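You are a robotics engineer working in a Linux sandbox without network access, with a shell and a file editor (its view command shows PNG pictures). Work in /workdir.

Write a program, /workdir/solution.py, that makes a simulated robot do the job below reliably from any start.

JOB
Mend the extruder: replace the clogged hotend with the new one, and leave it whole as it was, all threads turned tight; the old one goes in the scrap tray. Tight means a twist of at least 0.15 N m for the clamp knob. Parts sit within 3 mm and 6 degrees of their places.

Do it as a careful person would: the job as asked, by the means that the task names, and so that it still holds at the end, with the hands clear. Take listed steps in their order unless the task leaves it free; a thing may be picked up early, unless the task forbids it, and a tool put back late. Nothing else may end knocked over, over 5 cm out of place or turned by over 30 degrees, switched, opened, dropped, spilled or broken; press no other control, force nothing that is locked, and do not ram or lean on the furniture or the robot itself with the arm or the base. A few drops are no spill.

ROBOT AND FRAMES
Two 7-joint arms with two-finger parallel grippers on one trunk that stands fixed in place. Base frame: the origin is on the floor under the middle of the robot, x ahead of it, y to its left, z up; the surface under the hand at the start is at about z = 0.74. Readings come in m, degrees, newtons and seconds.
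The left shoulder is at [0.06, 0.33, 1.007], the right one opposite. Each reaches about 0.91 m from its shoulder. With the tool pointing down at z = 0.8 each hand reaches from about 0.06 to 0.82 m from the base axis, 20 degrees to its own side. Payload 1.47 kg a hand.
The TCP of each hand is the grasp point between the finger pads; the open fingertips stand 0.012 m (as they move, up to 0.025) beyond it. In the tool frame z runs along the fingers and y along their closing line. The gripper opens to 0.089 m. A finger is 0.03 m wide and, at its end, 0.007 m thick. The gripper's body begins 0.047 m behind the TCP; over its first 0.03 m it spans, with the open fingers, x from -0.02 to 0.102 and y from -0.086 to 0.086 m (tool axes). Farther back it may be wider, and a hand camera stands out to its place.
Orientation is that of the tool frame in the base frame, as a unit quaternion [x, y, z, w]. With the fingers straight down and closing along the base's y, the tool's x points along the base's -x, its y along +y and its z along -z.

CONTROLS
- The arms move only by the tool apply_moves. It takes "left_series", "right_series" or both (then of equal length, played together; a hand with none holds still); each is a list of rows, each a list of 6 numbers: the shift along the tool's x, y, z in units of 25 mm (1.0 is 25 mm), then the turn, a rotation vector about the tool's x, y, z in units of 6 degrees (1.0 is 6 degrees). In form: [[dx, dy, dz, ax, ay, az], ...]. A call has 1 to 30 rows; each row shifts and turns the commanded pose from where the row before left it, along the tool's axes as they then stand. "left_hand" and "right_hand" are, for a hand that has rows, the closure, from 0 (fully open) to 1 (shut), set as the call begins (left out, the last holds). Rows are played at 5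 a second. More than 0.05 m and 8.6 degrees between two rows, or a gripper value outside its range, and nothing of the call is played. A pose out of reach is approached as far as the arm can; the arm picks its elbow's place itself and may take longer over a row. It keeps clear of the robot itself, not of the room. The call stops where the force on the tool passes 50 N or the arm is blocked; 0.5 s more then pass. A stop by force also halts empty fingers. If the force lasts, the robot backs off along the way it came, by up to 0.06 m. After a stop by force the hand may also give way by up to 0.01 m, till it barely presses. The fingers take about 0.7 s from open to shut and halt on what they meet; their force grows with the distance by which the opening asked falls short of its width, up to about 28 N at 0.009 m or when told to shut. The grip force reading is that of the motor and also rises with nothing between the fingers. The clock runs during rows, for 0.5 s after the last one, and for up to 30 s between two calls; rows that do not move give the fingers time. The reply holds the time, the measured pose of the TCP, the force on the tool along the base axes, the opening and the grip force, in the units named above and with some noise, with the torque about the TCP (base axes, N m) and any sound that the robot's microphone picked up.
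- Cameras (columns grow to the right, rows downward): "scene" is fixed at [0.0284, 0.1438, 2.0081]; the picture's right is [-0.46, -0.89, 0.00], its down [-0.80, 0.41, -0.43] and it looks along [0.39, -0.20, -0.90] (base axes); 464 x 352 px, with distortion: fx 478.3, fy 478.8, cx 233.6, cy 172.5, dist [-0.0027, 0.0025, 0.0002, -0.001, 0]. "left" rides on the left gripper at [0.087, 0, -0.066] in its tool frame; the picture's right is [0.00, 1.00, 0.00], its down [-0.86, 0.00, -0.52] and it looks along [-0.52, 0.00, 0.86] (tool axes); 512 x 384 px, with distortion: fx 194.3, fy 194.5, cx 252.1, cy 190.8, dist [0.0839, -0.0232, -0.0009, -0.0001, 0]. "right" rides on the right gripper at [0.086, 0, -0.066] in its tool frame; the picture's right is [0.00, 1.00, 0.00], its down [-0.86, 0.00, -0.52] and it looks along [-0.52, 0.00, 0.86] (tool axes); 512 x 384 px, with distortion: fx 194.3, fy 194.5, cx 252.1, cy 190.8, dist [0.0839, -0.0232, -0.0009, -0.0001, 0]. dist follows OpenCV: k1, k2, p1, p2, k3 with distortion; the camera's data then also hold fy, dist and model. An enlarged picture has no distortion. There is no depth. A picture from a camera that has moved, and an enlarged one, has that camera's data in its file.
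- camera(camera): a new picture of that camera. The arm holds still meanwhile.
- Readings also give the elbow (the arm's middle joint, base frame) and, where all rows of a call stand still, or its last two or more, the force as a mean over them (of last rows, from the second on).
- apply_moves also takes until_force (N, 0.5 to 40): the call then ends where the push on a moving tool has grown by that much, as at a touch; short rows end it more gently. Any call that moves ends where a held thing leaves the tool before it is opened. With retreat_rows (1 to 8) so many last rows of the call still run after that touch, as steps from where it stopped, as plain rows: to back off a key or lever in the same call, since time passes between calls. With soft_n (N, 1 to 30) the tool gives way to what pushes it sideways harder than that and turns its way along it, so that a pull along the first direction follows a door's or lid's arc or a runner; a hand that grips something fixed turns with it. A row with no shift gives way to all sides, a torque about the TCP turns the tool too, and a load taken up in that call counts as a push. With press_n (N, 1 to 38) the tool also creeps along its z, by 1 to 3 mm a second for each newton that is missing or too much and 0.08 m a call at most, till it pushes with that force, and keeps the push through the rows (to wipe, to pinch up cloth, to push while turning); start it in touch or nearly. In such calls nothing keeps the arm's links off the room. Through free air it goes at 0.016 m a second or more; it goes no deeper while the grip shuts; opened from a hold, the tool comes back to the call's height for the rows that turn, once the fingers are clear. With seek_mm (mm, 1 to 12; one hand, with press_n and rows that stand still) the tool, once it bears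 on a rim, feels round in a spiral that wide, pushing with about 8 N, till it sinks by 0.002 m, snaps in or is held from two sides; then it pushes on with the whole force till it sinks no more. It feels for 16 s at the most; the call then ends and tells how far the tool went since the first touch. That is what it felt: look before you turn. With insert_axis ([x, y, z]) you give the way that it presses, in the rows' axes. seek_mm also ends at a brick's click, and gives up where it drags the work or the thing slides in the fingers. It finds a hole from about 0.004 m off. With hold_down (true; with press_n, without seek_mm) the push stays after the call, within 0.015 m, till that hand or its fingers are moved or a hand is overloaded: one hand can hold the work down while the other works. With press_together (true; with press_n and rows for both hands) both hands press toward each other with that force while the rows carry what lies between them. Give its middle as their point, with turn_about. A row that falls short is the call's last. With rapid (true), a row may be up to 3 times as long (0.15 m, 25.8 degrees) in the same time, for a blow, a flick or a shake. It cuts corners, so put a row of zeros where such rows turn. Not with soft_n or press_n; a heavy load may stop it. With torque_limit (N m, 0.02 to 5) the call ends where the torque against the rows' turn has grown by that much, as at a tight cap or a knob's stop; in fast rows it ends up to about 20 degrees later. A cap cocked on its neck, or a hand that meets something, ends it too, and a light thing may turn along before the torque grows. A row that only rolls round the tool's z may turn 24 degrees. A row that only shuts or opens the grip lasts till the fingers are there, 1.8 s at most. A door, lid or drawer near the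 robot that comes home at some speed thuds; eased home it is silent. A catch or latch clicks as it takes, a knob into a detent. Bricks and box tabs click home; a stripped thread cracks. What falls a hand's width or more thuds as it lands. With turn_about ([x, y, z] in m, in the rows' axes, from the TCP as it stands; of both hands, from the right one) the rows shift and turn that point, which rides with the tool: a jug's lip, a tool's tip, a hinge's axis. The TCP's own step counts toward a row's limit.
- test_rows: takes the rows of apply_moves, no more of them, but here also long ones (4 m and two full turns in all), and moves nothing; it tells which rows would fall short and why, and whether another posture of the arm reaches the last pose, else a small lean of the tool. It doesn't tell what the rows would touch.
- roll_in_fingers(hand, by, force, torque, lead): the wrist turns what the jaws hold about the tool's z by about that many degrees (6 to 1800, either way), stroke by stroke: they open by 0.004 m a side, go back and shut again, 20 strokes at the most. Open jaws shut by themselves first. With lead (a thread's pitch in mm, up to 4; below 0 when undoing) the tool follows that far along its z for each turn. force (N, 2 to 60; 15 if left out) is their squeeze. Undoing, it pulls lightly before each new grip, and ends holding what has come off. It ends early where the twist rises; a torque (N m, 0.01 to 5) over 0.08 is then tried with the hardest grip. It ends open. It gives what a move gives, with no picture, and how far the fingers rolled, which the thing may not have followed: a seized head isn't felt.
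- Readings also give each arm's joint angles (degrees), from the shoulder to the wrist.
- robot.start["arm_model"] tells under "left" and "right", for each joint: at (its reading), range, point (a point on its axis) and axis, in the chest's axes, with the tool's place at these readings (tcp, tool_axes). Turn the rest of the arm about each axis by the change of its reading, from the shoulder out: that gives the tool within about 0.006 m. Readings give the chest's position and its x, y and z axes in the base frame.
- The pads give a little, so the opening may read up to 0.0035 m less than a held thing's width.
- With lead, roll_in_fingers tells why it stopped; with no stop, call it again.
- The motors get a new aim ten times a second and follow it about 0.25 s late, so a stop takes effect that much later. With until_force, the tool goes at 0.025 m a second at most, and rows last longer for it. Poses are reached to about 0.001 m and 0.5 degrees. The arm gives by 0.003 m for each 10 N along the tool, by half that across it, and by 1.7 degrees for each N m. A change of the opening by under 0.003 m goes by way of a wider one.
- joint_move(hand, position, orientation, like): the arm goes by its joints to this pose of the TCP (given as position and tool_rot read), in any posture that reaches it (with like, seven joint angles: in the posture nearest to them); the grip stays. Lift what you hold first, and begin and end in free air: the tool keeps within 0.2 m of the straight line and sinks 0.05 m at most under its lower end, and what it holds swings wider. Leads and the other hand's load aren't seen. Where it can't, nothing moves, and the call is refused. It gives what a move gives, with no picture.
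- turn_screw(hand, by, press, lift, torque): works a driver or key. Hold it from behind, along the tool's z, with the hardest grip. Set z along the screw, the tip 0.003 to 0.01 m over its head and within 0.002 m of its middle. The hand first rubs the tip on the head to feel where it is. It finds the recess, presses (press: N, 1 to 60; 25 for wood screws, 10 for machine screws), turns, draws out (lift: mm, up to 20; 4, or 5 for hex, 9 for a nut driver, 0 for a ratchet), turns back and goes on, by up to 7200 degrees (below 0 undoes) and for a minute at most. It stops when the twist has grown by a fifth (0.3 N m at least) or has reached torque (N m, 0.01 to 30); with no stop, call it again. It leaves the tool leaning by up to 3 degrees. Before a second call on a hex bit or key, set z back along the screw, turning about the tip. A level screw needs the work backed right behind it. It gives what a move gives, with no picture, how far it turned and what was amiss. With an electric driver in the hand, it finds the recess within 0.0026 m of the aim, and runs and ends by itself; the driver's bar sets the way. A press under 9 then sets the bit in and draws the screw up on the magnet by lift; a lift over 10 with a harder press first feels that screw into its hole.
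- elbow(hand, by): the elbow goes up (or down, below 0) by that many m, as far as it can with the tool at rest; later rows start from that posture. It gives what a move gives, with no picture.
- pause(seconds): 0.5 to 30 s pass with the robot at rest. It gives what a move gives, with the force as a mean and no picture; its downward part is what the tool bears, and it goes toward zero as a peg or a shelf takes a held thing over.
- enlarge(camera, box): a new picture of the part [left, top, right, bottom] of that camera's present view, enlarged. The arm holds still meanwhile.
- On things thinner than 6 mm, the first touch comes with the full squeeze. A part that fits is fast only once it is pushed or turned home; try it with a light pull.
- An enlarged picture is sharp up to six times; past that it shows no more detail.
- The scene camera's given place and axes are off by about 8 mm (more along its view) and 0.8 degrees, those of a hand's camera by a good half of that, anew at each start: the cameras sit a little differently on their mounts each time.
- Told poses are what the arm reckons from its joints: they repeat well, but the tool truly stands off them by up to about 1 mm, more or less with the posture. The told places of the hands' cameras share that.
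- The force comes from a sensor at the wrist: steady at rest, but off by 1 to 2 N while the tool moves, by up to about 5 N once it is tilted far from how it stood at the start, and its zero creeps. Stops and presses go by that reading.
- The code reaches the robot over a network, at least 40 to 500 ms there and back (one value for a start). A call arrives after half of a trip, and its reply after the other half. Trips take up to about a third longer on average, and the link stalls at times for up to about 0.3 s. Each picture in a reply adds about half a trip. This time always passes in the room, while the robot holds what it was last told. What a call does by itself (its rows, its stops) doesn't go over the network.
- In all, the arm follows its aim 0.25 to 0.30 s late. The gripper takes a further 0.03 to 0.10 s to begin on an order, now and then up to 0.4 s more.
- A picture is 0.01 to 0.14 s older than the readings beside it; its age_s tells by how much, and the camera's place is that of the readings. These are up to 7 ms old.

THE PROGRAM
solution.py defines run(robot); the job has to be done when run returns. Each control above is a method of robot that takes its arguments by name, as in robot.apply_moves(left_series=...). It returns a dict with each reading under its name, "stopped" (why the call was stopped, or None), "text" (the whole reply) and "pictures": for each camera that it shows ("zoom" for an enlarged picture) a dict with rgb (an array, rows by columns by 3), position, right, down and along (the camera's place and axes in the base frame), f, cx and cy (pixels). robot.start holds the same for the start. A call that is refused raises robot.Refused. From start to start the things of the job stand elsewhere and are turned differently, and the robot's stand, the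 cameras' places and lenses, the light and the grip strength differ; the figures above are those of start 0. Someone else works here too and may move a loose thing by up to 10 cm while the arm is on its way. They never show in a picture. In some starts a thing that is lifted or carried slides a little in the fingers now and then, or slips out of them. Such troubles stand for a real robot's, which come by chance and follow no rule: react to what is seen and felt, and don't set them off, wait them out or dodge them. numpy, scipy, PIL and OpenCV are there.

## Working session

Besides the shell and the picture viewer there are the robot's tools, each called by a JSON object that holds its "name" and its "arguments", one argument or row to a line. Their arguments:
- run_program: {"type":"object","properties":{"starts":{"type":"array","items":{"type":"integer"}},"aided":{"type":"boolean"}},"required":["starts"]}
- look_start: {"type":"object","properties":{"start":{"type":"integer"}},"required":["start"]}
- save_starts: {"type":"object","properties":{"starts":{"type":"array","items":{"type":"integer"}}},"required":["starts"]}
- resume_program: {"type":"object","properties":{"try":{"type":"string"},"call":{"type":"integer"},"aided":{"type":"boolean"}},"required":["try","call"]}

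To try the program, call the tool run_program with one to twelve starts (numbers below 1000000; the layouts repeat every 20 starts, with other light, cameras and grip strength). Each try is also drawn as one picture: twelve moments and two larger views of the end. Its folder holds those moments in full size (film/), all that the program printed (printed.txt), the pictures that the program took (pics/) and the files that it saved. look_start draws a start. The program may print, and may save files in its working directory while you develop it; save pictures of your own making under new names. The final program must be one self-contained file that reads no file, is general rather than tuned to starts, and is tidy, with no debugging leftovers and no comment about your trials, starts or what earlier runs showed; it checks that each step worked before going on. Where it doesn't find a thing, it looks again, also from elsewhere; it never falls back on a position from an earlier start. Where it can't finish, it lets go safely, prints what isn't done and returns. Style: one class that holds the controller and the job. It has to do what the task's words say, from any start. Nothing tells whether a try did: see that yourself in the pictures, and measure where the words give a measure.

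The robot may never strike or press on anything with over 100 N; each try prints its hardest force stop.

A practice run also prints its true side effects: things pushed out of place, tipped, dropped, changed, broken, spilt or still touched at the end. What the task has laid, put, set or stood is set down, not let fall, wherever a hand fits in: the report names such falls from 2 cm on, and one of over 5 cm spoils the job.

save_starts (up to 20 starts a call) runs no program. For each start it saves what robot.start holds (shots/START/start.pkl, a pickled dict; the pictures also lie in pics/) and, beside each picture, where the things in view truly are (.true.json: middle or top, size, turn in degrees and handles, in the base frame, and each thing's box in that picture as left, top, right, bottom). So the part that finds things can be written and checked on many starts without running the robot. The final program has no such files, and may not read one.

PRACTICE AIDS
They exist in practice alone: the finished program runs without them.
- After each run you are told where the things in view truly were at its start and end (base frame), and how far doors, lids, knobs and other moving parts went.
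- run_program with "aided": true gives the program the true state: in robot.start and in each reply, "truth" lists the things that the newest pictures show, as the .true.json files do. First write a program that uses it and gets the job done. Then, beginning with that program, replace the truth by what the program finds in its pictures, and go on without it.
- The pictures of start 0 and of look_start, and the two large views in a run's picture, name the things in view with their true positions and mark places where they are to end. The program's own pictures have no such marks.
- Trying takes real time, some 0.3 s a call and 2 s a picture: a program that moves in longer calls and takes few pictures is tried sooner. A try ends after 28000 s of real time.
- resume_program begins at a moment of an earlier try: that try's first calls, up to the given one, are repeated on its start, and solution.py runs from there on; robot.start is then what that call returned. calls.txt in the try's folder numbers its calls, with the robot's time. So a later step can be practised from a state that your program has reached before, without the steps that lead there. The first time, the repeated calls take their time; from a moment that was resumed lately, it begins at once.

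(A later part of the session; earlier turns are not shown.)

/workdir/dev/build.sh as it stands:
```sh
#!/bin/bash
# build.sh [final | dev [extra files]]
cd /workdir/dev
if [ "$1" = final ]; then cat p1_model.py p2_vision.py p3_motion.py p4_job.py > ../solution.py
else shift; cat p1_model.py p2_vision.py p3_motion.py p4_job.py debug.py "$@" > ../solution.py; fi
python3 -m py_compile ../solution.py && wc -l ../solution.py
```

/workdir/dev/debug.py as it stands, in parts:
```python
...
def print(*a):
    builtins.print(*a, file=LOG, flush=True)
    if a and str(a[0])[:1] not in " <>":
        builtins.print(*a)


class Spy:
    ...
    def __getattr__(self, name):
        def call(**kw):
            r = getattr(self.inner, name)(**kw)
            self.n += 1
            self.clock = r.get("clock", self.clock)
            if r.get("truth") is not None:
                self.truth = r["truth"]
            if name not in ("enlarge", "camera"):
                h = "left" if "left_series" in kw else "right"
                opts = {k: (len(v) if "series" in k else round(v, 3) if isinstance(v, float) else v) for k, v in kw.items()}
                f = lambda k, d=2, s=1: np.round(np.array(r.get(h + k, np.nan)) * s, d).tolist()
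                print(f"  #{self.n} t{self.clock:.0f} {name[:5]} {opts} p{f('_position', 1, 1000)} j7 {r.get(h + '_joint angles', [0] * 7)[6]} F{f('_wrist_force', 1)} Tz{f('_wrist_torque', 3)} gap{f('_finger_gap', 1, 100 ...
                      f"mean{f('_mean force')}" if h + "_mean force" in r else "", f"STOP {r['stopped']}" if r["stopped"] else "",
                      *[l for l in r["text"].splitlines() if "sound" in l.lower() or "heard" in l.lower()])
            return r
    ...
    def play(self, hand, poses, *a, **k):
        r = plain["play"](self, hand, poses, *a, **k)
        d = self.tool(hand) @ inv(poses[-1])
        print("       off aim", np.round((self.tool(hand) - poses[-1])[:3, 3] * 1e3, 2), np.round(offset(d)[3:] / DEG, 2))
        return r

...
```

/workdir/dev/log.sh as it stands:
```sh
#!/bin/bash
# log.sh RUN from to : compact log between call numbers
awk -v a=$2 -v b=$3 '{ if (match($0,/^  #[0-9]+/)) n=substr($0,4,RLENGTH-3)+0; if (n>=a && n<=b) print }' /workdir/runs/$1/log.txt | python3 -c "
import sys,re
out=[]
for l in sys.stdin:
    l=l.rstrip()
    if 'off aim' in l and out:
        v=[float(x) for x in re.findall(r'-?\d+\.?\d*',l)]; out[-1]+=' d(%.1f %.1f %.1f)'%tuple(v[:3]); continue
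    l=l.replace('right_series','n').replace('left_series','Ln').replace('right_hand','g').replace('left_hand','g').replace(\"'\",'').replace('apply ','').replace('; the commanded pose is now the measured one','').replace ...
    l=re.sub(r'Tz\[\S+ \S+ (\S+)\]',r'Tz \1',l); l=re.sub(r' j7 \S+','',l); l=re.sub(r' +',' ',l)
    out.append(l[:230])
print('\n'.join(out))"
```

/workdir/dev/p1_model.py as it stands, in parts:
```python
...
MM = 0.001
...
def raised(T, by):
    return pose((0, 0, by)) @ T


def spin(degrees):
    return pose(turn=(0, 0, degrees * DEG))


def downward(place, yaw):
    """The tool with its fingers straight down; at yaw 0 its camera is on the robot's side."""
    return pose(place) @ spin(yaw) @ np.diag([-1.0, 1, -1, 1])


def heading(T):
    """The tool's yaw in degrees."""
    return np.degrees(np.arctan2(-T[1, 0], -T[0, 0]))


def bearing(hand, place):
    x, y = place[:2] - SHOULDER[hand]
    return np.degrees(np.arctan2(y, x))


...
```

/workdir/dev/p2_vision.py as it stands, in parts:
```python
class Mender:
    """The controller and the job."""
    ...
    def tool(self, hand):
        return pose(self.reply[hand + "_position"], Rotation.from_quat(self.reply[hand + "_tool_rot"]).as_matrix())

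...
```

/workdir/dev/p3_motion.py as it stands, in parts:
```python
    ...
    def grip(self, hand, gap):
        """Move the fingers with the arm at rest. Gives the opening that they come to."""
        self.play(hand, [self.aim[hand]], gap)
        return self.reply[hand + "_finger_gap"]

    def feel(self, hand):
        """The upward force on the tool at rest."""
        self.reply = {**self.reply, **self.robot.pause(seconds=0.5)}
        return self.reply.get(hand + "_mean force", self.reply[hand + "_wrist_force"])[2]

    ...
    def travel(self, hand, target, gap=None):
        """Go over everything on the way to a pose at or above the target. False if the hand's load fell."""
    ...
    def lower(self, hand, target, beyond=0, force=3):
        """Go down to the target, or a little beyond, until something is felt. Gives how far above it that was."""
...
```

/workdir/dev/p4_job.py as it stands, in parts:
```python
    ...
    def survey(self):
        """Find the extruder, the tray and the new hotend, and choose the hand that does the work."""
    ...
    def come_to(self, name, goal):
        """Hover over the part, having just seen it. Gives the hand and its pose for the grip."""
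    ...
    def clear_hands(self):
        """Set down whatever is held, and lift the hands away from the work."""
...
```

```bash
cd /workdir; cat truth20.txt | cut -c1-260 | head -70
```

```text
--- 0
[0.3785, 0.0989, 1.0902] [0.4405, -0.3027, 1.0239] [-0.0001, 0.0001, 1.007] [0.0284 0.1438 2.0081]
   blade fuse (0.516, 0.32, 0.759) [0.019, 0.005, 0.019] -90.0 0 [0.749, 0.768] 
   blade fuse (0.516, 0.365, 0.759) [0.019, 0.005, 0.019] -90.0 0 [0.749, 0.768] 
   clamp knob (0.433, -0.153, 0.787) [0.023, 0.023, 0.022] -122.0 0 [0.776, 0.798] 
   clamp knob (0.463, -0.104, 0.787) [0.023, 0.023, 0.022] -122.0 0 [0.776, 0.798] 
   clogged hotend (0.425, -0.114, 0.759) [0.022, 0.068, 0.022] -122.0 0 [0.748, 0.77] 
   extruder body (0.459, -0.135, 0.761) [0.08, 0.103, 0.043] -122.0 0 [0.74, 0.783] 
   fan shroud (0.43, -0.117, 0.766) [0.08, 0.057, 0.036] -122.0 0 [0.748, 0.784] 
   hotend clamp (0.448, -0.129, 0.765) [0.08, 0.012, 0.012] -122.0 0 [0.759, 0.771] 
   leaflet (0.78, -0.218, 0.873) [0.42, 0.193, 0.265] -87.0 0 [0.74, 1.005] 
   new hotend (0.489, -0.011, 0.751) [0.022, 0.068, 0.022] 155.0 0 [0.74, 0.762] 
   parts stand (0.54, 0.32, 0.748) [0.14, 0.096, 0.016] -90.0 0 [0.74, 0.756] 
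   plug-in relay (0.516, 0.275, 0.764) [0.023, 0.015, 0.034] -90.0 0 [0.747, 0.781] 
   scrap (0.525, 0.13, 0.744) [0.104, 0.124] -90.0 None None 
   scrap tray (0.525, 0.13, 0.754) [0.11, 0.13, 0.028] -90.0 0 [0.74, 0.768] 
   terminal plug (0.564, 0.294, 0.759) [0.017, 0.012, 0.023] -90.0 0 [0.748, 0.771] 
--- 1
[0.4627, -0.0107, 1.0727] [0.449, -0.4305, 1.0284] [0.0, -0.0, 1.007] [0.1786 0.6903 1.4963]
   blade fuse (0.566, 0.22, 0.759) [0.019, 0.005, 0.019] -90.0 0 [0.749, 0.768] 
   blade fuse (0.566, 0.265, 0.759) [0.019, 0.005, 0.019] -90.0 0 [0.749, 0.768] 
   clamp knob (0.602, -0.282, 0.787) [0.023, 0.023, 0.022] -160.0 0 [0.776, 0.798] 
   clamp knob (0.656, -0.262, 0.787) [0.023, 0.023, 0.022] -160.0 0 [0.776, 0.798] 
   clogged hotend (0.62, -0.246, 0.759) [0.022, 0.068, 0.022] -160.0 0 [0.748, 0.77] 
   extruder body (0.633, -0.284, 0.761) [0.08, 0.103, 0.043] -160.0 0 [0.74, 0.783] 
   fan shroud (0.622, -0.252, 0.766) [0.08, 0.057, 0.036] -160.0 0 [0.748, 0.784] 
   hotend clamp (0.629, -0.272, 0.765) [0.08, 0.012, 0.012] -160.0 0 [0.759, 0.771] 
   new hotend (0.562, -0.152, 0.751) [0.022, 0.068, 0.022] -151.0 0 [0.74, 0.762] 
   parts stand (0.59, 0.22, 0.748) [0.14, 0.096, 0.016] -90.0 0 [0.74, 0.756] 
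   plug-in relay (0.566, 0.175, 0.764) [0.023, 0.015, 0.034] -90.0 0 [0.747, 0.781] 
   scrap (0.575, 0.03, 0.744) [0.104, 0.124] -90.0 None None 
   scrap tray (0.575, 0.03, 0.754) [0.11, 0.13, 0.028] -90.0 0 [0.74, 0.768] 
   terminal plug (0.614, 0.194, 0.759) [0.017, 0.012, 0.023] -90.0 0 [0.748, 0.771] 
   terminal plug (0.614, 0.246, 0.759) [0.017, 0.012, 0.023] -90.0 0 [0.748, 0.771] 
--- 2
[0.4442, 0.1317, 1.0144] [0.4364, -0.3082, 1.0019] [0.0001, -0.0001, 1.007] [ 0.4213 -0.1558  1.6627]
   blade fuse (0.566, 0.32, 0.759) [0.019, 0.005, 0.019] -90.0 0 [0.749, 0.768] 
   blade fuse (0.566, 0.365, 0.759) [0.019, 0.005, 0.019] -90.0 0 [0.749, 0.768] 
   clamp knob (0.641, -0.197, 0.787) [0.023, 0.023, 0.022] -97.0 0 [0.776, 0.798] 
   clamp knob (0.648, -0.14, 0.787) [0.023, 0.023, 0.022] -97.0 0 [0.776, 0.798] 
   clogged hotend (0.617, -0.165, 0.759) [0.022, 0.068, 0.022] -97.0 0 [0.748, 0.77] 
   extruder body (0.657, -0.17, 0.761) [0.08, 0.103, 0.043] -97.0 0 [0.74, 0.783] 
   fan shroud (0.623, -0.166, 0.766) [0.08, 0.057, 0.036] -97.0 0 [0.748, 0.784] 
   hotend clamp (0.644, -0.169, 0.765) [0.08, 0.012, 0.012] -97.0 0 [0.759, 0.771] 
   new hotend (0.633, -0.023, 0.751) [0.022, 0.068, 0.022] 54.0 0 [0.74, 0.762] 
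   parts stand (0.59, 0.32, 0.748) [0.14, 0.096, 0.016] -90.0 0 [0.74, 0.756] 
   plug-in relay (0.566, 0.275, 0.764) [0.023, 0.015, 0.034] -90.0 0 [0.747, 0.781] 
   scrap (0.575, 0.13, 0.744) [0.104, 0.124] -90.0 None None 
   scrap tray (0.575, 0.13, 0.754) [0.11, 0.13, 0.028] -90.0 0 [0.74, 0.768] 
   terminal plug (0.614, 0.294, 0.759) [0.017, 0.012, 0.023] -90.0 0 [0.748, 0.771] 
   terminal plug (0.614, 0.346, 0.759) [0.017, 0.012, 0.023] -90.0 0 [0.748, 0.771] 
   thumb nut (0.711, 0.29, 0.751) [0.023, 0.023, 0.022] 90.0 0 [0.74, 0.762] 
--- 3
[0.3877, 0.0589, 1.065] [0.3938, -0.3606, 1.0648] [0.0, -0.0, 1.0071] [ 0.3343 -0.0184  1.7072]
   clamp knob (0.528, -0.195, 0.787) [0.023, 0.023, 0.022] -153.0 0 [0.776, 0.798] 
   clamp knob (0.579, -0.168, 0.787) [0.023, 0.023, 0.022] -153.0 0 [0.776, 0.798] 
   clogged hotend (0.541, -0.157, 0.759) [0.022, 0.068, 0.022] -153.0 0 [0.748, 0.77] 
   extruder body (0.559, -0.193, 0.761) [0.08, 0.103, 0.043] -153.0 0 [0.74, 0.783] 
   fan shroud (0.544, -0.163, 0.766) [0.08, 0.057, 0.036] -153.0 0 [0.748, 0.784] 
   hotend clamp (0.553, -0.182, 0.765) [0.08, 0.012, 0.012] -153.0 0 [0.759, 0.771] 
   new hotend (0.467, -0.035, 0.751) [0.022, 0.068, 0.022] -97.0 0 [0.74, 0.762] 
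   plug-in relay (0.516, 0.325, 0.764) [0.023, 0.015, 0.034] -90.0 0 [0.747, 0.781] 
   scrap (0.44, 0.083, 0.744) [0.104, 0.124] -57.0 None None 
   scrap tray (0.44, 0.083, 0.754) [0.11, 0.13, 0.028] -57.0 0 [0.74, 0.768] 
--- 4
[0.4954, 0.2004, 0.9915] [0.3942, -0.2429, 1.0436] [-0.0002, -0.0, 1.007] [ 0.3253 -0.0346  1.6878]
   blade fuse (0.516, 0.37, 0.759) [0.019, 0.005, 0.019] -90.0 0 [0.749, 0.768] 
   blade fuse (0.516, 0.415, 0.759) [0.019, 0.005, 0.019] -90.0 0 [0.749, 0.768] 
   clamp knob (0.596, -0.09, 0.787) [0.023, 0.023, 0.022] -19.0 0 [0.776, 0.798] 
   clamp knob (0.651, -0.109, 0.787) [0.023, 0.023, 0.022] -19.0 0 [0.776, 0.798] 
```

```bash
cd /workdir; dev/log.sh 007_start3 156 219; echo; dev/log.sh 007_start3 20 46
```

```text
 #156 t370 {rapid: True n: 15} p[578.9 -167.1 828.6] F[0.3 -0.3 0.3] Tz 0.01 gap22.0/28.0 d(-0.5 0.2 -0.0)
> line_up right left knob (after call 156)
 fit(0.0s) left knob #157: edge 0.70 cover 0.79 [578.9 -166.8 755.4 | 140.2 -0.0 -0.1]
 fit(0.1s) body #157: edge 0.94 cover 0.88 [555.8 -184.7 739.5 | -52.8 -0.1 0.0]
< line_up True
> lower right (after call 157)
 #158 t373 {uf: 3 n: 5} p[578.7 -168.1 818.2] F[0.1 -0.5 0.8] Tz 0.02 gap22.0/28.0 STOP row 5 : the force on the tool changed by as much as was asked; the commanded pose now lies on the rows line as far along as the tool got d(-0.1 -0.7 2.1)
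< lower 8.385975512281707e-05
> screw_on right left knob (after call 158)
 #159 t378 {torque_limit: 0.08 g: 0.786 rapid: True n: 15} p[579.4 -167.5 816.8] F[0.1 -0.2 -2.0] Tz 0.01 gap22.0/12.0 d(-0.2 0.1 -1.4)
 #160 t382 {g: 0.606 n: 14} p[578.6 -167.0 812.0] F[0.5 -0.4 0.5] Tz 0.01 gap34.3/0.0 d(-0.2 0.2 -0.5)
 #161 t388 {torque_limit: 0.08 g: 0.786 n: 15} p[578.4 -167.0 811.6] F[0.3 -0.7 0.0] Tz 0.01 gap22.9/11.0 d(-0.4 0.2 -0.9)
 #162 t392 {g: 0.606 n: 14} p[578.1 -166.3 813.1] F[0.2 -0.1 0.5] Tz 0.0 gap34.8/0.0 d(-0.7 0.9 0.6)
 #163 t396 {torque_limit: 0.08 g: 0.786 n: 15} p[578.7 -167.1 811.8] F[-0.3 -0.4 0.6] Tz -0.02 gap22.0/10.0 d(-0.1 0.1 -0.7)
 #164 t401 {g: 0.606 n: 14} p[579.0 -166.9 812.1] F[0.3 -0.3 0.9] Tz 0.01 gap34.8/0.0 d(0.2 0.3 -0.4)
 #165 t407 {torque_limit: 0.08 g: 0.786 n: 15} p[579.1 -167.6 811.8] F[0.2 -0.1 -0.5] Tz -0.02 gap22.9/14.0 d(0.3 -0.4 -0.7)
 #166 t411 {g: 0.606 n: 14} p[578.9 -167.1 813.2] F[0.1 -0.6 0.6] Tz 0.01 gap34.8/0.0 d(0.1 0.1 0.7)
 #167 t415 {torque_limit: 0.08 g: 0.786 n: 15} p[578.8 -166.5 812.1] F[0.2 -0.2 0.5] Tz -0.01 gap22.4/13.0 d(-0.0 0.7 -0.4)
 #168 t419 {g: 0.606 n: 14} p[579.3 -167.8 813.7] F[0.1 -0.4 0.7] Tz 0.01 gap34.8/0.0 d(0.5 -0.6 1.2)
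 #169 t425 {torque_limit: 0.08 g: 0.786 n: 15} p[578.9 -166.5 811.8] F[0.2 -0.5 0.8] Tz 0.02 gap22.4/11.0 d(0.1 0.7 -0.7)
 #170 t430 {g: 0.606 n: 14} p[579.2 -166.6 812.1] F[0.3 -0.6 0.6] Tz 0.01 gap34.8/0.0 d(0.4 0.6 -0.4)
 #171 t435 {torque_limit: 0.08 g: 0.786 n: 15} p[578.8 -167.5 812.1] F[0.0 -0.3 0.1] Tz 0.0 gap22.9/14.0 d(-0.0 -0.3 -0.4)
 #172 t440 {g: 0.606 n: 14} p[578.3 -166.8 813.2] F[0.1 -0.3 0.4] Tz 0.01 gap35.2/0.0 d(-0.5 0.4 0.7)
 #173 t443 {torque_limit: 0.08 g: 0.786 n: 15} p[578.4 -168.0 812.6] F[0.9 -0.7 1.5] Tz 0.0 gap22.0/11.0 STOP row 11 : the torque grew by the amount asked d(-0.4 -0.8 0.1)
> tighten right left knob (after call 173)
 #174 t446 {g: 0.606 n: 3} p[578.9 -166.4 811.6] F[0.0 -0.1 0.8] Tz 0.01 gap34.8/0.0 d(0.1 0.8 -0.9)
 #175 t454 {torque_limit: 0.2 g: 0.876 n: 28} p[580.4 -166.6 811.4] F[-1.2 -0.4 2.2] Tz -0.01 gap22.0/28.0 STOP row 21 : the torque grew by the amount asked d(1.6 0.6 -1.1)
 #176 t455 pause {seconds: 0.5} p[580.6 -166.6 811.4] F[-0.1 -0.4 0.6] Tz 0.01 gap22.0/28.0 mean[-0.2 -0.36 0.85]
 #177 t457 {g: 0.606 n: 1} p[580.7 -166.6 811.4] F[0.4 -0.2 0.6] Tz 0.01 gap35.2/0.0 mean[0.26 -0.26 0.61] d(0.3 0.0 0.0)
> come_to left knob seat (after call 177)
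 #178 t459 {g: 0.606 n: 5} p[579.5 -167.4 837.5] F[0.4 -0.3 0.4] Tz 0.0 gap35.2/0.0 d(0.7 -0.2 -0.5)
> see right left knob (after call 178)
 fit(0.1s) body #179: edge 0.06 cover 0.22 [556.5 -185.6 739.7 | -52.5 -0.0 0.0]
 search(1.0s) body #179: edge 0.84 cover 0.81 [552.3 -163.5 739.4 | -95.8 0.2 -0.1]
 fit(0.0s) left knob #179: edge 0.89 cover 0.81 [581.3 -166.8 739.7 | -95.8 -0.0 0.0]
< see True
> is_at left knob seat (after call 179)
< is_at True
> bring right knob seat (after call 179)
> come_to right knob seat (after call 179)
 #180 t463 {g: 0.606 n: 6} p[450.8 -221.5 837.2] F[0.1 -0.3 0.5] Tz 0.0 gap35.2/0.0 d(0.1 -0.3 -0.8)
> see right right knob (after call 180)
 fit(0.0s) right knob #181: edge 0.93 cover 0.81 [450.7 -221.3 703.9 | 145.0 0.0 0.0]
< see True
> is_at right knob seat (after call 181)
< is_at False
> pick right right knob (after call 181)
> lower right (after call 181)
 #182 t467 {uf: 4 n: 13} p[451.4 -221.3 776.8] F[0.1 -0.2 0.7] Tz 0.01 gap35.2/0.0 d(0.7 0.0 -0.0)
< lower -4.315243958974424e-05
 #183 t469 {g: 0.876 n: 1} p[451.5 -221.3 776.9] F[0.0 -0.2 0.9] Tz 0.01 gap22.0/28.0 mean[0.0 -0.26 0.87] d(0.8 0.0 0.1)
 #184 t471 {uf: 12 n: 7} p[451.0 -221.0 810.8] F[0.2 -0.5 0.6] Tz 0.01 gap22.0/28.0 d(0.3 0.3 -0.1)
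> put right right knob seat (after call 184)
> seat right right knob (after call 184)
 #185 t476 {rapid: True n: 17} p[523.9 -160.5 840.7] F[0.0 -0.2 0.4] Tz 0.0 gap22.0/28.0 d(0.4 -0.0 0.3)
> line_up right right knob (after call 185)
 fit(0.0s) right knob #186: edge 0.57 cover 0.82 [524.1 -160.3 767.6 | 143.2 -0.1 -0.3]
 fit(0.0s) right knob #186: edge 0.95 cover 0.81 [519.5 -156.6 768.3 | 143.2 -6.7 -0.3]
 fit(0.1s) body #186: edge 0.95 cover 0.85 [552.6 -163.3 739.6 | -96.1 -0.0 0.0]
< line_up True
> lower right (after call 186)
 #187 t478 {uf: 3 n: 4} p[521.9 -158.6 824.1] F[0.2 -0.3 0.5] Tz 0.02 gap22.0/28.0 d(0.4 0.1 -0.2)
< lower -0.0001745565378532543
> line_up right right knob (after call 187)
 fit(0.0s) right knob #188: edge 0.95 cover 0.70 [524.3 -160.0 751.7 | 143.1 -0.1 0.0]
 fit(0.1s) body #188: edge 0.94 cover 0.86 [552.7 -163.6 739.4 | -96.1 0.0 0.0]
< line_up True
> lower right (after call 188)
 #189 t481 {uf: 3 n: 4} p[521.8 -158.4 820.5] F[0.3 -0.2 1.1] Tz 0.01 gap22.0/28.0 STOP row 3 : the force on the tool changed by as much as was asked; the commanded pose now lies on the rows line as far along as the tool got d(0.5 0.6 5.2)
 #190 t482 {uf: 3 n: 3} p[521.6 -158.8 820.5] F[0.1 -0.3 0.9] Tz 0.01 gap22.0/28.0 STOP row 2 : the force on the tool changed by as much as was asked; the commanded pose now lies on the rows line as far along as the tool got d(0.2 0.2 5.2)
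< lower 0.00324077738581785
> put right right knob seat (after call 190)
> seat right right knob (after call 190)
 #191 t484 {n: 4} p[521.0 -159.5 840.1] F[0.2 -0.3 0.4] Tz 0.01 gap22.0/28.0 d(-0.3 -0.5 0.2)
> line_up right right knob (after call 191)
 fit(0.0s) right knob #192: edge 0.97 cover 0.73 [523.6 -160.7 767.6 | 142.3 -0.0 -0.1]
 fit(0.1s) body #192: edge 0.95 cover 0.84 [552.6 -163.5 739.4 | -96.1 -0.0 0.0]
< line_up True
> lower right (after call 192)
 #193 t486 {uf: 3 n: 4} p[520.6 -159.9 824.0] F[0.3 -0.3 1.1] Tz 0.01 gap22.0/28.0 d(-0.5 -0.7 -0.2)
< lower -0.0002316384054501519
> line_up right right knob (after call 193)
 fit(0.0s) right knob #194: edge 0.93 cover 0.68 [523.2 -160.9 751.1 | 142.4 0.0 -0.2]
 fit(0.1s) body #194: edge 0.92 cover 0.88 [552.8 -163.5 739.4 | -96.1 -0.0 0.0]
< line_up True
> lower right (after call 194)
 #195 t489 {uf: 3 n: 4} p[520.3 -159.8 817.9] F[0.6 -0.3 -3.0] Tz 0.01 gap22.0/28.0 STOP row 4 : the force on the tool changed by as much as was asked; the commanded pose now lies on the rows line as far along as the tool got d(-1.3 -0.6 2.1)
< lower 7.160289062635439e-05
> screw_on right right knob (after call 195)
 #196 t494 {torque_limit: 0.08 g: 0.786 rapid: True n: 15} p[522.5 -164.4 819.3] F[0.2 -0.6 -2.6] Tz 0.04 gap22.0/12.0 d(0.2 -0.7 1.4)
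 #197 t498 {g: 0.606 n: 14} p[524.8 -160.2 815.0] F[0.3 -0.3 0.8] Tz 0.02 gap35.6/0.0 d(0.8 0.2 2.5)
 #198 t503 {torque_limit: 0.08 g: 0.786 n: 15} p[524.5 -161.1 814.8] F[0.4 -0.4 -0.2] Tz 0.02 gap22.9/13.0 d(0.5 -0.7 2.3)
 #199 t508 {g: 0.606 n: 14} p[524.7 -161.0 815.1] F[0.1 -0.4 0.8] Tz 0.01 gap35.2/0.0 d(0.7 -0.6 2.6)
 #200 t514 {torque_limit: 0.08 g: 0.786 n: 15} p[524.4 -161.0 814.8] F[0.2 -0.4 -0.4] Tz 0.01 gap22.0/10.0 d(0.4 -0.6 2.3)
 #201 t519 {g: 0.606 n: 14} p[525.2 -160.6 815.2] F[0.4 -0.3 0.9] Tz 0.01 gap35.6/0.0 d(1.2 -0.2 2.7)
 #202 t525 {torque_limit: 0.08 g: 0.786 n: 15} p[524.5 -161.1 814.9] F[0.3 -0.4 0.0] Tz 0.02 gap22.9/13.0 d(0.5 -0.7 2.4)
 #203 t530 {g: 0.606 n: 14} p[524.9 -160.7 814.7] F[0.3 -0.3 0.6] Tz 0.01 gap35.2/0.0 d(0.9 -0.3 2.2)
 #204 t536 {torque_limit: 0.08 g: 0.786 n: 15} p[525.2 -160.3 814.8] F[0.1 -0.4 0.1] Tz -0.01 gap22.4/13.0 d(1.2 0.1 2.3)
 #205 t540 {g: 0.606 n: 14} p[524.7 -160.5 815.3] F[0.4 0.0 0.9] Tz 0.01 gap34.8/0.0 d(0.7 -0.1 2.8)
 #206 t546 {torque_limit: 0.08 g: 0.786 n: 15} p[525.0 -160.5 815.0] F[0.0 -0.2 -0.1] Tz 0.0 gap22.4/14.0 d(1.0 -0.1 2.5)
 #207 t550 {g: 0.606 n: 14} p[524.5 -160.7 816.2] F[0.0 -0.2 0.8] Tz 0.0 gap34.8/0.0 d(0.5 -0.3 3.7)
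 #208 t554 {torque_limit: 0.08 g: 0.786 n: 15} p[525.1 -160.3 815.1] F[-0.5 -0.1 0.4] Tz -0.02 gap22.9/13.0 d(1.1 0.1 2.6)
 #209 t559 {g: 0.606 n: 14} p[524.0 -160.7 815.3] F[0.5 -0.7 0.4] Tz 0.0 gap35.2/0.0 d(0.0 -0.3 2.8)
 #210 t565 {torque_limit: 0.08 g: 0.786 n: 15} p[524.3 -160.4 815.2] F[0.2 -0.7 -0.1] Tz 0.01 gap22.0/11.0 d(0.3 0.0 2.7)
 #211 t570 {g: 0.606 n: 14} p[525.2 -160.8 815.2] F[0.4 -0.3 0.5] Tz 0.01 gap35.6/0.0 d(1.2 -0.4 2.7)
 #212 t574 {torque_limit: 0.08 g: 0.786 n: 15} p[524.7 -160.7 814.7] F[1.3 -0.8 0.8] Tz 0.0 gap22.0/12.0 STOP row 13 : the torque grew by the amount asked d(0.7 -0.3 2.2)
> tighten right right knob (after call 212)
 #213 t576 {g: 0.606 n: 5} p[523.5 -160.0 812.9] F[0.4 -0.6 0.6] Tz 0.0 gap34.8/0.0 d(-0.5 0.4 0.4)
 #214 t580 {torque_limit: 0.2 g: 0.876 n: 28} p[524.9 -159.8 812.6] F[0.3 -0.9 0.9] Tz -0.02 gap22.9/28.0 STOP row 8 : the torque grew by the amount asked d(0.9 0.6 0.1)
 #215 t582 pause {seconds: 0.5} p[524.9 -159.8 812.6] F[-0.4 -1.4 0.7] Tz -0.01 gap22.9/28.0 mean[-0.22 -1.24 0.59]
 #216 t583 {g: 0.606 n: 1} p[524.9 -159.7 812.6] F[0.3 -0.4 0.5] Tz 0.01 gap35.6/0.0 mean[0.22 -0.63 0.41] d(0.0 0.1 0.0)
> come_to right knob seat (after call 216)
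 #217 t585 {g: 0.606 n: 5} p[524.2 -160.1 837.7] F[0.5 -0.4 0.7] Tz 0.0 gap35.6/0.0 d(0.2 0.3 -0.3)
> see right right knob (after call 217)
 fit(0.1s) body #218: edge 0.08 cover 0.24 [553.0 -164.2 739.7 | -94.4 -0.0 0.0]
 search(0.6s) body #218: edge 0.86 cover 0.83 [548.5 -141.9 739.7 | -49.5 0.0 0.0]
 fit(0.0s) right knob #218: edge 0.84 cover 0.61 [526.6 -160.6 739.7 | -49.5 -0.1 0.0]
< see True
> is_at right knob seat (after call 218)
< is_at True
The extruder is mended and the old hotend lies in the scrap tray.
 #219 t589 {n: 4} p[524.4 -160.6 899.4] F[0.2 -0.5 0.7] Tz 0.0 gap35.6/0.0 d(0.4 -0.2 -0.6)

 #20 t33 {g: 0.606 rapid: True n: 19} p[579.7 -167.8 838.2] F[-0.1 -0.1 0.1] Tz 0.01 gap34.8/0.0 d(0.5 -0.2 0.2)
> see right left knob (after call 20)
 fit(0.1s) body #21: edge 0.87 cover 0.83 [553.5 -181.2 739.7 | -62.4 -0.0 0.1]
 fit(0.0s) left knob #21: edge 0.91 cover 0.66 [579.3 -167.8 739.6 | -62.3 -0.0 -0.1]
< see True
> is_at left knob aside (after call 21)
< is_at False
> pick right left knob (after call 21)
> lower right (after call 21)
 #22 t36 {uf: 4 n: 6} p[580.3 -168.0 812.6] F[0.0 0.0 -0.2] Tz 0.0 gap34.8/0.0 d(0.9 -0.3 0.2)
< lower 0.00017346090685754767
> unscrew right left knob (after call 22)
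 #23 t38 {g: 0.606 n: 3} p[580.3 -168.3 812.8] F[0.0 -0.1 0.1] Tz 0.0 gap34.8/0.0 d(0.9 -0.6 0.4)
 #24 t42 {g: 0.876 n: 15} p[580.5 -167.9 813.7] F[1.1 -0.7 1.8] Tz 0.0 gap22.4/28.0 d(1.1 -0.2 1.3)
 #25 t46 {g: 0.606 n: 14} p[580.2 -167.7 812.6] F[0.2 -0.1 0.0] Tz 0.0 gap34.3/0.0 d(0.8 0.0 0.2)
 #26 t50 {g: 0.876 n: 15} p[580.1 -168.0 813.5] F[0.9 0.2 2.2] Tz 0.02 gap22.4/28.0 d(0.7 -0.3 1.1)
 #27 t54 {g: 0.606 n: 14} p[580.0 -168.1 812.8] F[0.0 -0.2 0.2] Tz 0.0 gap35.2/0.0 d(0.6 -0.4 0.4)
 #28 t58 {g: 0.876 n: 15} p[580.8 -168.2 813.8] F[1.9 -0.5 1.7] Tz 0.03 gap22.9/28.0 d(1.4 -0.5 1.4)
 #29 t62 {g: 0.606 n: 14} p[579.8 -168.2 812.5] F[0.2 -0.3 0.0] Tz -0.01 gap34.8/0.0 d(0.4 -0.5 0.1)
 #30 t66 {g: 0.876 n: 15} p[580.3 -167.3 813.8] F[0.5 0.5 2.2] Tz 0.03 gap22.0/28.0 d(0.9 0.4 1.4)
 #31 t71 {g: 0.606 n: 14} p[579.4 -168.7 812.5] F[0.3 -0.2 0.2] Tz 0.0 gap35.2/0.0 d(0.0 -1.0 0.1)
 #32 t75 {g: 0.876 n: 15} p[579.6 -167.0 813.4] F[-1.0 0.2 2.6] Tz 0.02 gap22.9/28.0 d(0.2 0.7 1.0)
 #33 t79 {g: 0.606 n: 14} p[580.1 -167.9 812.2] F[0.1 -0.7 0.0] Tz -0.01 gap35.6/0.0 d(0.7 -0.2 -0.2)
 #34 t83 {g: 0.876 n: 15} p[579.9 -167.5 813.5] F[1.2 1.3 2.0] Tz 0.02 gap22.4/28.0 d(0.5 0.2 1.1)
 #35 t87 {g: 0.606 n: 14} p[580.1 -168.4 812.6] F[-0.1 -0.2 0.3] Tz 0.0 gap34.3/0.0 d(0.7 -0.7 0.2)
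 #36 t91 {g: 0.876 n: 15} p[580.1 -167.8 813.5] F[0.3 0.8 2.4] Tz 0.02 gap22.4/28.0 d(0.7 -0.1 1.1)
 #37 t95 {g: 0.606 n: 14} p[579.6 -168.2 813.0] F[-0.1 0.1 0.5] Tz 0.0 gap35.2/0.0 d(0.2 -0.5 0.6)
 #38 t97 pause {seconds: 0.5} p[579.6 -168.1 813.0] F[0.1 -0.1 0.3] Tz 0.0 gap35.2/0.0 mean[0.05 -0.07 0.23]
 #39 t101 {g: 0.876 n: 15} p[580.2 -167.4 813.9] F[0.1 0.6 2.9] Tz 0.0 gap22.9/28.0 d(0.8 0.3 1.5)
 #40 t102 {n: 1} p[579.7 -168.6 814.5] F[-0.1 0.9 0.2] Tz 0.0 gap22.9/28.0 d(0.3 -0.9 -0.4)
 #41 t104 pause {seconds: 0.5} p[580.0 -168.5 814.9] F[-0.4 0.3 0.1] Tz 0.0 gap22.9/28.0 mean[-0.39 0.43 0.06]
 #42 t105 {n: 1} p[580.1 -168.3 813.8] F[-0.6 0.0 2.4] Tz 0.0 gap22.9/28.0 d(0.7 -0.6 1.4)
< unscrew True
 #43 t107 {uf: 12 n: 6} p[579.8 -167.4 839.6] F[-0.1 -0.1 -0.1] Tz 0.0 gap22.9/28.0 d(0.4 0.3 0.2)
> put right left knob aside (after call 43)
> set_aside right left knob right (after call 43)
 #44 t110 {n: 8} p[606.0 -85.8 806.7] F[-0.1 -0.2 0.1] Tz 0.0 gap22.9/28.0 d(1.0 -0.8 -0.2)
 fit(0.0s) left knob #45: edge 0.64 cover 0.80 [606.5 -86.1 738.4 | 140.2 -0.1 -0.0]
> lower right (after call 45)
 #46 t114 {uf: 2.5 n: 12} p[605.3 -84.9 773.1] F[0.1 -0.1 0.6] Tz 0.01 gap22.9/28.0 STOP row 11 : the force on the tool changed by as much as was asked; the commanded pose now lies on the rows line as far along as the tool got d(0.9 -0.2 6.8)
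< lower 0.0008475189170356057
```

```bash
cd /workdir; cat > dev/x4.py <<'EOF'

def experiment(robot):
    m = Mender(robot)
    variant = {378: 0, 462: 1, 444: 2, 387: 3}.get(int(robot.start["left_position"][0] * 1000), 0)
    m.survey()
    h, name = "right", "left knob"
    def truth(tag):
        robot.enlarge(camera="scene", box=[0, 0, 464, 352]) if False else robot.camera(camera="scene")
        t = robot.truth
        t = t if isinstance(t, list) else t.get("things", t)
        print(f" T {tag}", [(x["name"][:8], x.get("turn"), np.round(x.get("middle", x.get("top")), 4).tolist()) for x in t if x["name"] in ("clamp knob", "extruder body")])
    def row(tag):
        r = m.reply
        print(f" E {tag} yaw {heading(m.tool(h)):.1f} aim {heading(m.aim[h]):.1f} z {m.tool(h)[2,3]*1e3:.1f}/{m.aim[h][2,3]*1e3:.1f} F {r['right_wrist_force']} Tz {r['right_wrist_torque'][2]} gap {r['right_finger_gap']}")
    def go():
        hand, T = m.come_to(name, "seat")
        T = downward(T[:3, 3], bearing(h, T[:3, 3]) + 160)
        m.travel(h, T, 0.035)
        m.lower(h, T, force=4)
        m.grip(h, 0.011)
        row("gripped")
        return T
    def press(n):
        for i in range(8):
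            f = m.feel(h)
            row("press")
            if abs(f - n) < 1.5: break
            m.play(h, [raised(m.aim[h], -float(np.clip((n - f) * 0.35 * MM, -4 * MM, 4 * MM)))])
    def steps(deg, count, limit):
        for i in range(count):
            m.play(h, [m.aim[h] @ spin(-deg)])
            row("step")
            if abs(m.reply["right_wrist_torque"][2]) > limit: break
    def letgo(T):
        m.grip(h, 0.035)
        m.aim[h] = m.aim[h]
        row("open")
    try:
        truth("start")
    except Exception:
        print(repr(robot.truth)[:800]); truth = lambda tag: None
    T = go()
    if variant == 0:
        press(20); steps(1.5, 25, 9); truth("undone"); steps(-1.5, 45, 0.3); truth("tight")
        m.feel(h); row("wait"); letgo(T); truth("open")
        T = go(); press(20); steps(1.5, 20, 9); truth("undone")
    elif variant == 1:
        for limit in (0.2, 0.25):
            r = robot.apply_moves(right_series=[[0] * 6] * 5, press_n=20); print(" R", r["text"]); m.reply.update(r); row("pressed")
            r = robot.apply_moves(right_series=[[0, 0, 0, 0, 0, -1]] * 10, press_n=20); print(" R", r["text"]); m.reply.update(r); row("undone"); truth("undone")
            r = robot.apply_moves(right_series=[[0, 0, 0, 0, 0, 0.5]] * 30, press_n=20, torque_limit=limit); print(" R", r["text"]); m.reply.update(r); row("limit"); truth("limit")
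            m.feel(h); row("wait"); m.aim[h] = m.tool(h); letgo(T); truth("open")
            T = go(); press(20); steps(1.5, 14, 9); truth("undone"); steps(-1.5, 30, 0.2); letgo(T); T = go()
    elif variant == 2:
        for n in (0, 6, 12):
            press(n); steps(-2, 12, 0.45); truth(f"press {n}"); letgo(T); T = go()
    else:
        press(30); steps(-2, 45, 1.0); truth("hard"); letgo(T); T = go(); press(30); steps(2, 25, 9); truth("undone")
    letgo(T)
    m.clear_hands()
EOF
python3 - <<'EOF'
import json,glob
f=sorted(glob.glob('/workdir/shots/0/pics/*true.json'))[0]
print(open(f).read()[:700])
EOF
python3 - <<'EOF'
import re
p='/workdir/dev/debug.py'
s=open(p).read()
s=s.replace("""            r = getattr(self.inner, name)(**kw)
""","""            if self.clock > 1100:
                raise SystemError("dev clock cap")
            r = getattr(self.inner, name)(**kw)
""")
open(p,'w').write(s)
EOF
dev/build.sh dev x4.py
```

```text
{"time_s": 0.0, "things": [{"name": "extruder body", "centre": [0.459, -0.135, 0.761], "size": [0.08, 0.103, 0.043], "yaw": -122.0, "tilt": 0, "foot_top_z": [0.74, 0.783], "box": [118, 127, 172, 186]}, {"name": "new hotend", "centre": [0.489, -0.011, 0.751], "size": [0.022, 0.068, 0.022], "yaw": 155.0, "tilt": 0, "foot_top_z": [0.74, 0.762], "box": [188, 164, 219, 181]}, {"name": "hotend clamp", "centre": [0.448, -0.129, 0.765], "size": [0.08, 0.012, 0.012], "yaw": -122.0, "tilt": 0, "foot_top_z": [0.759, 0.771], "box": [121, 144, 164, 170]}, {"name": "fan shroud", "centre": [0.43, -0.117, 0.766], "size": [0.08, 0.057, 0.036], "yaw": -122.0, "tilt": 0, "foot_top_z": [0.748, 0.784], "box": [1
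1288 ../solution.py
```

```bash
cd /workdir; sed -i 's/x.get("turn"), np.round(x.get("middle", x.get("top")), 4).tolist()/x.get("yaw"), x.get("centre")/; s/robot.enlarge(camera="scene", box=\[0, 0, 464, 352\]) if False else robot.camera(camera="scene")/robot.camera(camera="right")/' dev/x4.py; dev/build.sh dev x4.py
```

```text
1288 ../solution.py
```

{"name": "run_program", "arguments": {
  "starts": [0,1,2,3],
  "aided": true
}}

```text
start 0: the program ran to its end; ended at 8 s after 8 calls; force stops 0; side effects: none; picture: runs/008_start0/film.png
truly, at the start (base frame, m): extruder body middle [0.459, -0.135, 0.761], turned -122.0 degrees; new hotend middle [0.489, -0.011, 0.751], turned 155.0 degrees; hotend clamp middle [0.448, -0.129, 0.765], turned -122.0 degrees; fan shroud middle [0.43, -0.117, 0.766], turned -122.0 degrees; clamp knob middle [0.463, -0.104, 0.787], turned -122.0 degrees; clamp knob middle [0.433, -0.153, 0.787], turned -122.0 degrees; clogged hotend middle [0.425, -0.114, 0.759], turned -122.0 degrees; scrap top [0.525, 0.13, 0.744], turned -90.0 degrees; scrap tray middle [0.525, 0.13, 0.754], turned -90.0 degrees; plug-in relay middle [0.516, 0.275, 0.764], turned -90.0 degrees; leaflet middle [0.78, -0.218, 0.873], turned -87.0 degrees; blade fuse middle [0.516, 0.32, 0.759], turned -90.0 degrees; terminal plug middle [0.564, 0.294, 0.759], turned -90.0 degrees; parts stand middle [0.54, 0.32, 0.748], turned -90.0 degrees; blade fuse middle [0.516, 0.365, 0.759], turned -90.0 degrees
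truly, at the end (base frame, m): extruder body middle [0.459, -0.135, 0.761], turned -122.0 degrees; new hotend middle [0.489, -0.011, 0.751], turned 155.0 degrees; hotend clamp middle [0.448, -0.129, 0.765], turned -122.0 degrees; fan shroud middle [0.43, -0.117, 0.766], turned -122.0 degrees; clamp knob middle [0.463, -0.104, 0.787], turned -122.0 degrees; clamp knob middle [0.433, -0.153, 0.787], turned -122.0 degrees; clogged hotend middle [0.425, -0.114, 0.759], turned -122.0 degrees; scrap top [0.525, 0.13, 0.744], turned -90.0 degrees; blade fuse middle [0.516, 0.365, 0.759], turned -90.0 degrees; blade fuse middle [0.516, 0.32, 0.759], turned -90.0 degrees; plug-in relay middle [0.516, 0.275, 0.764], turned -90.0 degrees; terminal plug middle [0.564, 0.346, 0.759], turned -90.0 degrees; parts stand middle [0.54, 0.32, 0.748], turned -90.0 degrees; terminal plug middle [0.564, 0.294, 0.759], turned -90.0 degrees; leaflet middle [0.78, -0.218, 0.873], turned -87.0 degrees; thumb nut middle [0.655, 0.36, 0.751], turned 90.0 degrees
Traceback (most recent call last):
  File "solution.py", line 1226, in run
    (globals().get("experiment") or plain_run)(Spy(robot))
    ~~~~~~~~~~~~~~~~~~~~~~~~~~~~~~~~~~~~~~~~~~^^^^^^^^^^^^
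  File "solution.py", line 1233, in experiment
    m.survey()
    ~~~~~~~~^^
  File "solution.py", line 1192, in f
    r = plain[key](self, *a, **k)
  File "solution.py", line 794, in survey
    self.calibrate(self.worker)
    ~~~~~~~~~~~~~~^^^^^^^^^^^^^
  File "solution.py", line 1192, in f
    r = plain[key](self, *a, **k)
  File "solution.py", line 802, in calibrate
    self.travel(hand, T, WIDEST)
    ~~~~~~~~~~~^^^^^^^^^^^^^^^^^
  File "solution.py", line 628, in travel
    arrived = self.play(hand, rise + way + [end], gap)
  File "solution.py", line 1199, in play
    r = plain["play"](self, hand, poses, *a, **k)
  File "solution.py", line 563, in play
    self.reply = {**self.reply, **self.robot.apply_moves(**options)}
                                  ~~~~~~~~~~~~~~~~~~~~~~^^^^^^^^^^^
  File "solution.py", line 1121, in call
    r = getattr(self.inner, name)(**kw)
Refused: row 6 steps farther than a row can; nothing moved

start 1: the program ran to its end; ended at 46 s after 43 calls; force stops 0; side effects: none; picture: runs/008_start1/film.png
truly, at the start (base frame, m): extruder body middle [0.633, -0.284, 0.761], turned -160.0 degrees; new hotend middle [0.562, -0.152, 0.751], turned -151.0 degrees; hotend clamp middle [0.629, -0.272, 0.765], turned -160.0 degrees; fan shroud middle [0.622, -0.252, 0.766], turned -160.0 degrees; clamp knob middle [0.656, -0.262, 0.787], turned -160.0 degrees; clamp knob middle [0.602, -0.282, 0.787], turned -160.0 degrees; clogged hotend middle [0.62, -0.246, 0.759], turned -160.0 degrees; scrap top [0.575, 0.03, 0.744], turned -90.0 degrees; scrap tray middle [0.575, 0.03, 0.754], turned -90.0 degrees; plug-in relay middle [0.566, 0.175, 0.764], turned -90.0 degrees; blade fuse middle [0.566, 0.22, 0.759],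 turned -90.0 degrees; terminal plug middle [0.614, 0.194, 0.759], turned -90.0 degrees; parts stand middle [0.59, 0.22, 0.748], turned -90.0 degrees; blade fuse middle [0.566, 0.265, 0.759], turned -90.0 degrees; terminal plug middle [0.614, 0.246, 0.759], turned -90.0 degrees
truly, at the end (base frame, m): extruder body middle [0.633, -0.284, 0.761], turned -160.0 degrees; new hotend middle [0.562, -0.152, 0.751], turned -151.0 degrees; hotend clamp middle [0.629, -0.272, 0.765], turned -160.0 degrees; fan shroud middle [0.622, -0.252, 0.766], turned -160.0 degrees; clamp knob middle [0.656, -0.262, 0.787], turned -160.0 degrees; clamp knob middle [0.602, -0.282, 0.787], turned -160.0 degrees; clogged hotend middle [0.62, -0.246, 0.759], turned -160.0 degrees; scrap top [0.575, 0.03, 0.744], turned -90.0 degrees; leaflet middle [0.887, -0.151, 0.873], turned -84.0 degrees; scrap tray middle [0.575, 0.03, 0.754], turned -90.0 degrees; blade fuse middle [0.566, 0.265, 0.759], turned -90.0 degrees; blade fuse middle [0.566, 0.22, 0.759], turned -90.0 degrees; terminal plug middle [0.614, 0.246, 0.759], turned -90.0 degrees; plug-in relay middle [0.566, 0.175, 0.764], turned -90.0 degrees; parts stand middle [0.59, 0.22, 0.748], turned -90.0 degrees
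Traceback (most recent call last):
  File "solution.py", line 1226, in run
    (globals().get("experiment") or plain_run)(Spy(robot))
    ~~~~~~~~~~~~~~~~~~~~~~~~~~~~~~~~~~~~~~~~~~^^^^^^^^^^^^
  File "solution.py", line 1233, in experiment
    m.survey()
    ~~~~~~~~^^
  File "solution.py", line 1192, in f
    r = plain[key](self, *a, **k)
  File "solution.py", line 794, in survey
    self.calibrate(self.worker)
    ~~~~~~~~~~~~~~^^^^^^^^^^^^^
  File "solution.py", line 1192, in f
    r = plain[key](self, *a, **k)
  File "solution.py", line 813, in calibrate
    raise RuntimeError("the views of the extruder did not agree")
RuntimeError: the views of the extruder did not agree

start 2: the program ran to its end; ended at 112 s after 104 calls; force stops 0; side effects: none; picture: runs/008_start2/film.png
truly, at the start (base frame, m): extruder body middle [0.657, -0.17, 0.761], turned -97.0 degrees; new hotend middle [0.633, -0.023, 0.751], turned 54.0 degrees; hotend clamp middle [0.644, -0.169, 0.765], turned -97.0 degrees; fan shroud middle [0.623, -0.166, 0.766], turned -97.0 degrees; clamp knob middle [0.648, -0.14, 0.787], turned -97.0 degrees; clamp knob middle [0.641, -0.197, 0.787], turned -97.0 degrees; clogged hotend middle [0.617, -0.165, 0.759], turned -97.0 degrees; scrap top [0.575, 0.13, 0.744], turned -90.0 degrees; scrap tray middle [0.575, 0.13, 0.754], turned -90.0 degrees; plug-in relay middle [0.566, 0.275, 0.764], turned -90.0 degrees; blade fuse middle [0.566, 0.32, 0.759], turned -90.0 degrees; terminal plug middle [0.614, 0.294, 0.759], turned -90.0 degrees; parts stand middle [0.59, 0.32, 0.748], turned -90.0 degrees; blade fuse middle [0.566, 0.365, 0.759], turned -90.0 degrees; terminal plug middle [0.614, 0.346, 0.759], turned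 -90.0 degrees; thumb nut middle [0.711, 0.29, 0.751], turned 90.0 degrees
truly, at the end (base frame, m): extruder body middle [0.637, -0.168, 0.761], turned -138.0 degrees; new hotend middle [0.633, -0.023, 0.751], turned 54.0 degrees; hotend clamp middle [0.629, -0.159, 0.765], turned -138.0 degrees; fan shroud middle [0.614, -0.143, 0.766], turned -138.0 degrees; clamp knob middle [0.65, -0.14, 0.787], turned -159.0 degrees; clamp knob middle [0.607, -0.179, 0.787], turned -138.0 degrees; clogged hotend middle [0.61, -0.139, 0.759], turned -138.0 degrees; scrap top [0.575, 0.13, 0.744], turned -90.0 degrees; leaflet middle [0.877, -0.053, 0.873], turned -77.0 degrees; scrap tray middle [0.575, 0.13, 0.754], turned -90.0 degrees; blade fuse middle [0.566, 0.365, 0.759], turned -90.0 degrees; blade fuse middle [0.566, 0.32, 0.759], turned -90.0 degrees; plug-in relay middle [0.566, 0.275, 0.764], turned -90.0 degrees; terminal plug middle [0.614, 0.346, 0.759], turned -90.0 degrees; parts stand middle [0.59, 0.32, 0.748], turned -90.0 degrees; terminal plug middle [0.614, 0.294, 0.759], turned -90.0 degrees

start 3: the program ran to its end; ended at 186 s after 137 calls; force stops 0; side effects: none; picture: runs/008_start3/film.png
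truly, at the start (base frame, m): extruder body middle [0.559, -0.193, 0.761], turned -153.0 degrees; new hotend middle [0.467, -0.035, 0.751], turned -97.0 degrees; hotend clamp middle [0.553, -0.182, 0.765], turned -153.0 degrees; fan shroud middle [0.544, -0.163, 0.766], turned -153.0 degrees; clamp knob middle [0.579, -0.168, 0.787], turned -153.0 degrees; clamp knob middle [0.528, -0.195, 0.787], turned -153.0 degrees; clogged hotend middle [0.541, -0.157, 0.759], turned -153.0 degrees; scrap top [0.44, 0.083, 0.744], turned -57.0 degrees; scrap tray middle [0.44, 0.083, 0.754], turned -57.0 degrees; plug-in relay middle [0.516, 0.325, 0.764], turned -90.0 degrees
truly, at the end (base frame, m): extruder body middle [0.563, -0.181, 0.761], turned -172.0 degrees; new hotend middle [0.467, -0.035, 0.751], turned -97.0 degrees; hotend clamp middle [0.562, -0.169, 0.765], turned -172.0 degrees; fan shroud middle [0.559, -0.148, 0.766], turned -172.0 degrees; clamp knob middle [0.59, -0.165, 0.787], turned 178.0 degrees; clamp knob middle [0.533, -0.173, 0.787], turned -169.0 degrees; clogged hotend middle [0.558, -0.142, 0.759], turned -172.0 degrees; scrap top [0.44, 0.083, 0.744], turned -57.0 degrees; leaflet middle [0.82, -0.098, 0.873], turned -97.0 degrees; scrap tray middle [0.44, 0.083, 0.754], turned -57.0 degrees; blade fuse middle [0.516, 0.415, 0.759], turned -90.0 degrees; blade fuse middle [0.516, 0.37, 0.759], turned -90.0 degrees; plug-in relay middle [0.516, 0.325, 0.764], turned -90.0 degrees; terminal plug middle [0.564, 0.396, 0.759], turned -90.0 degrees; parts stand middle [0.54, 0.37, 0.748], turned -90.0 degrees; terminal plug middle [0.564, 0.344, 0.759], turned -90.0 degrees
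```

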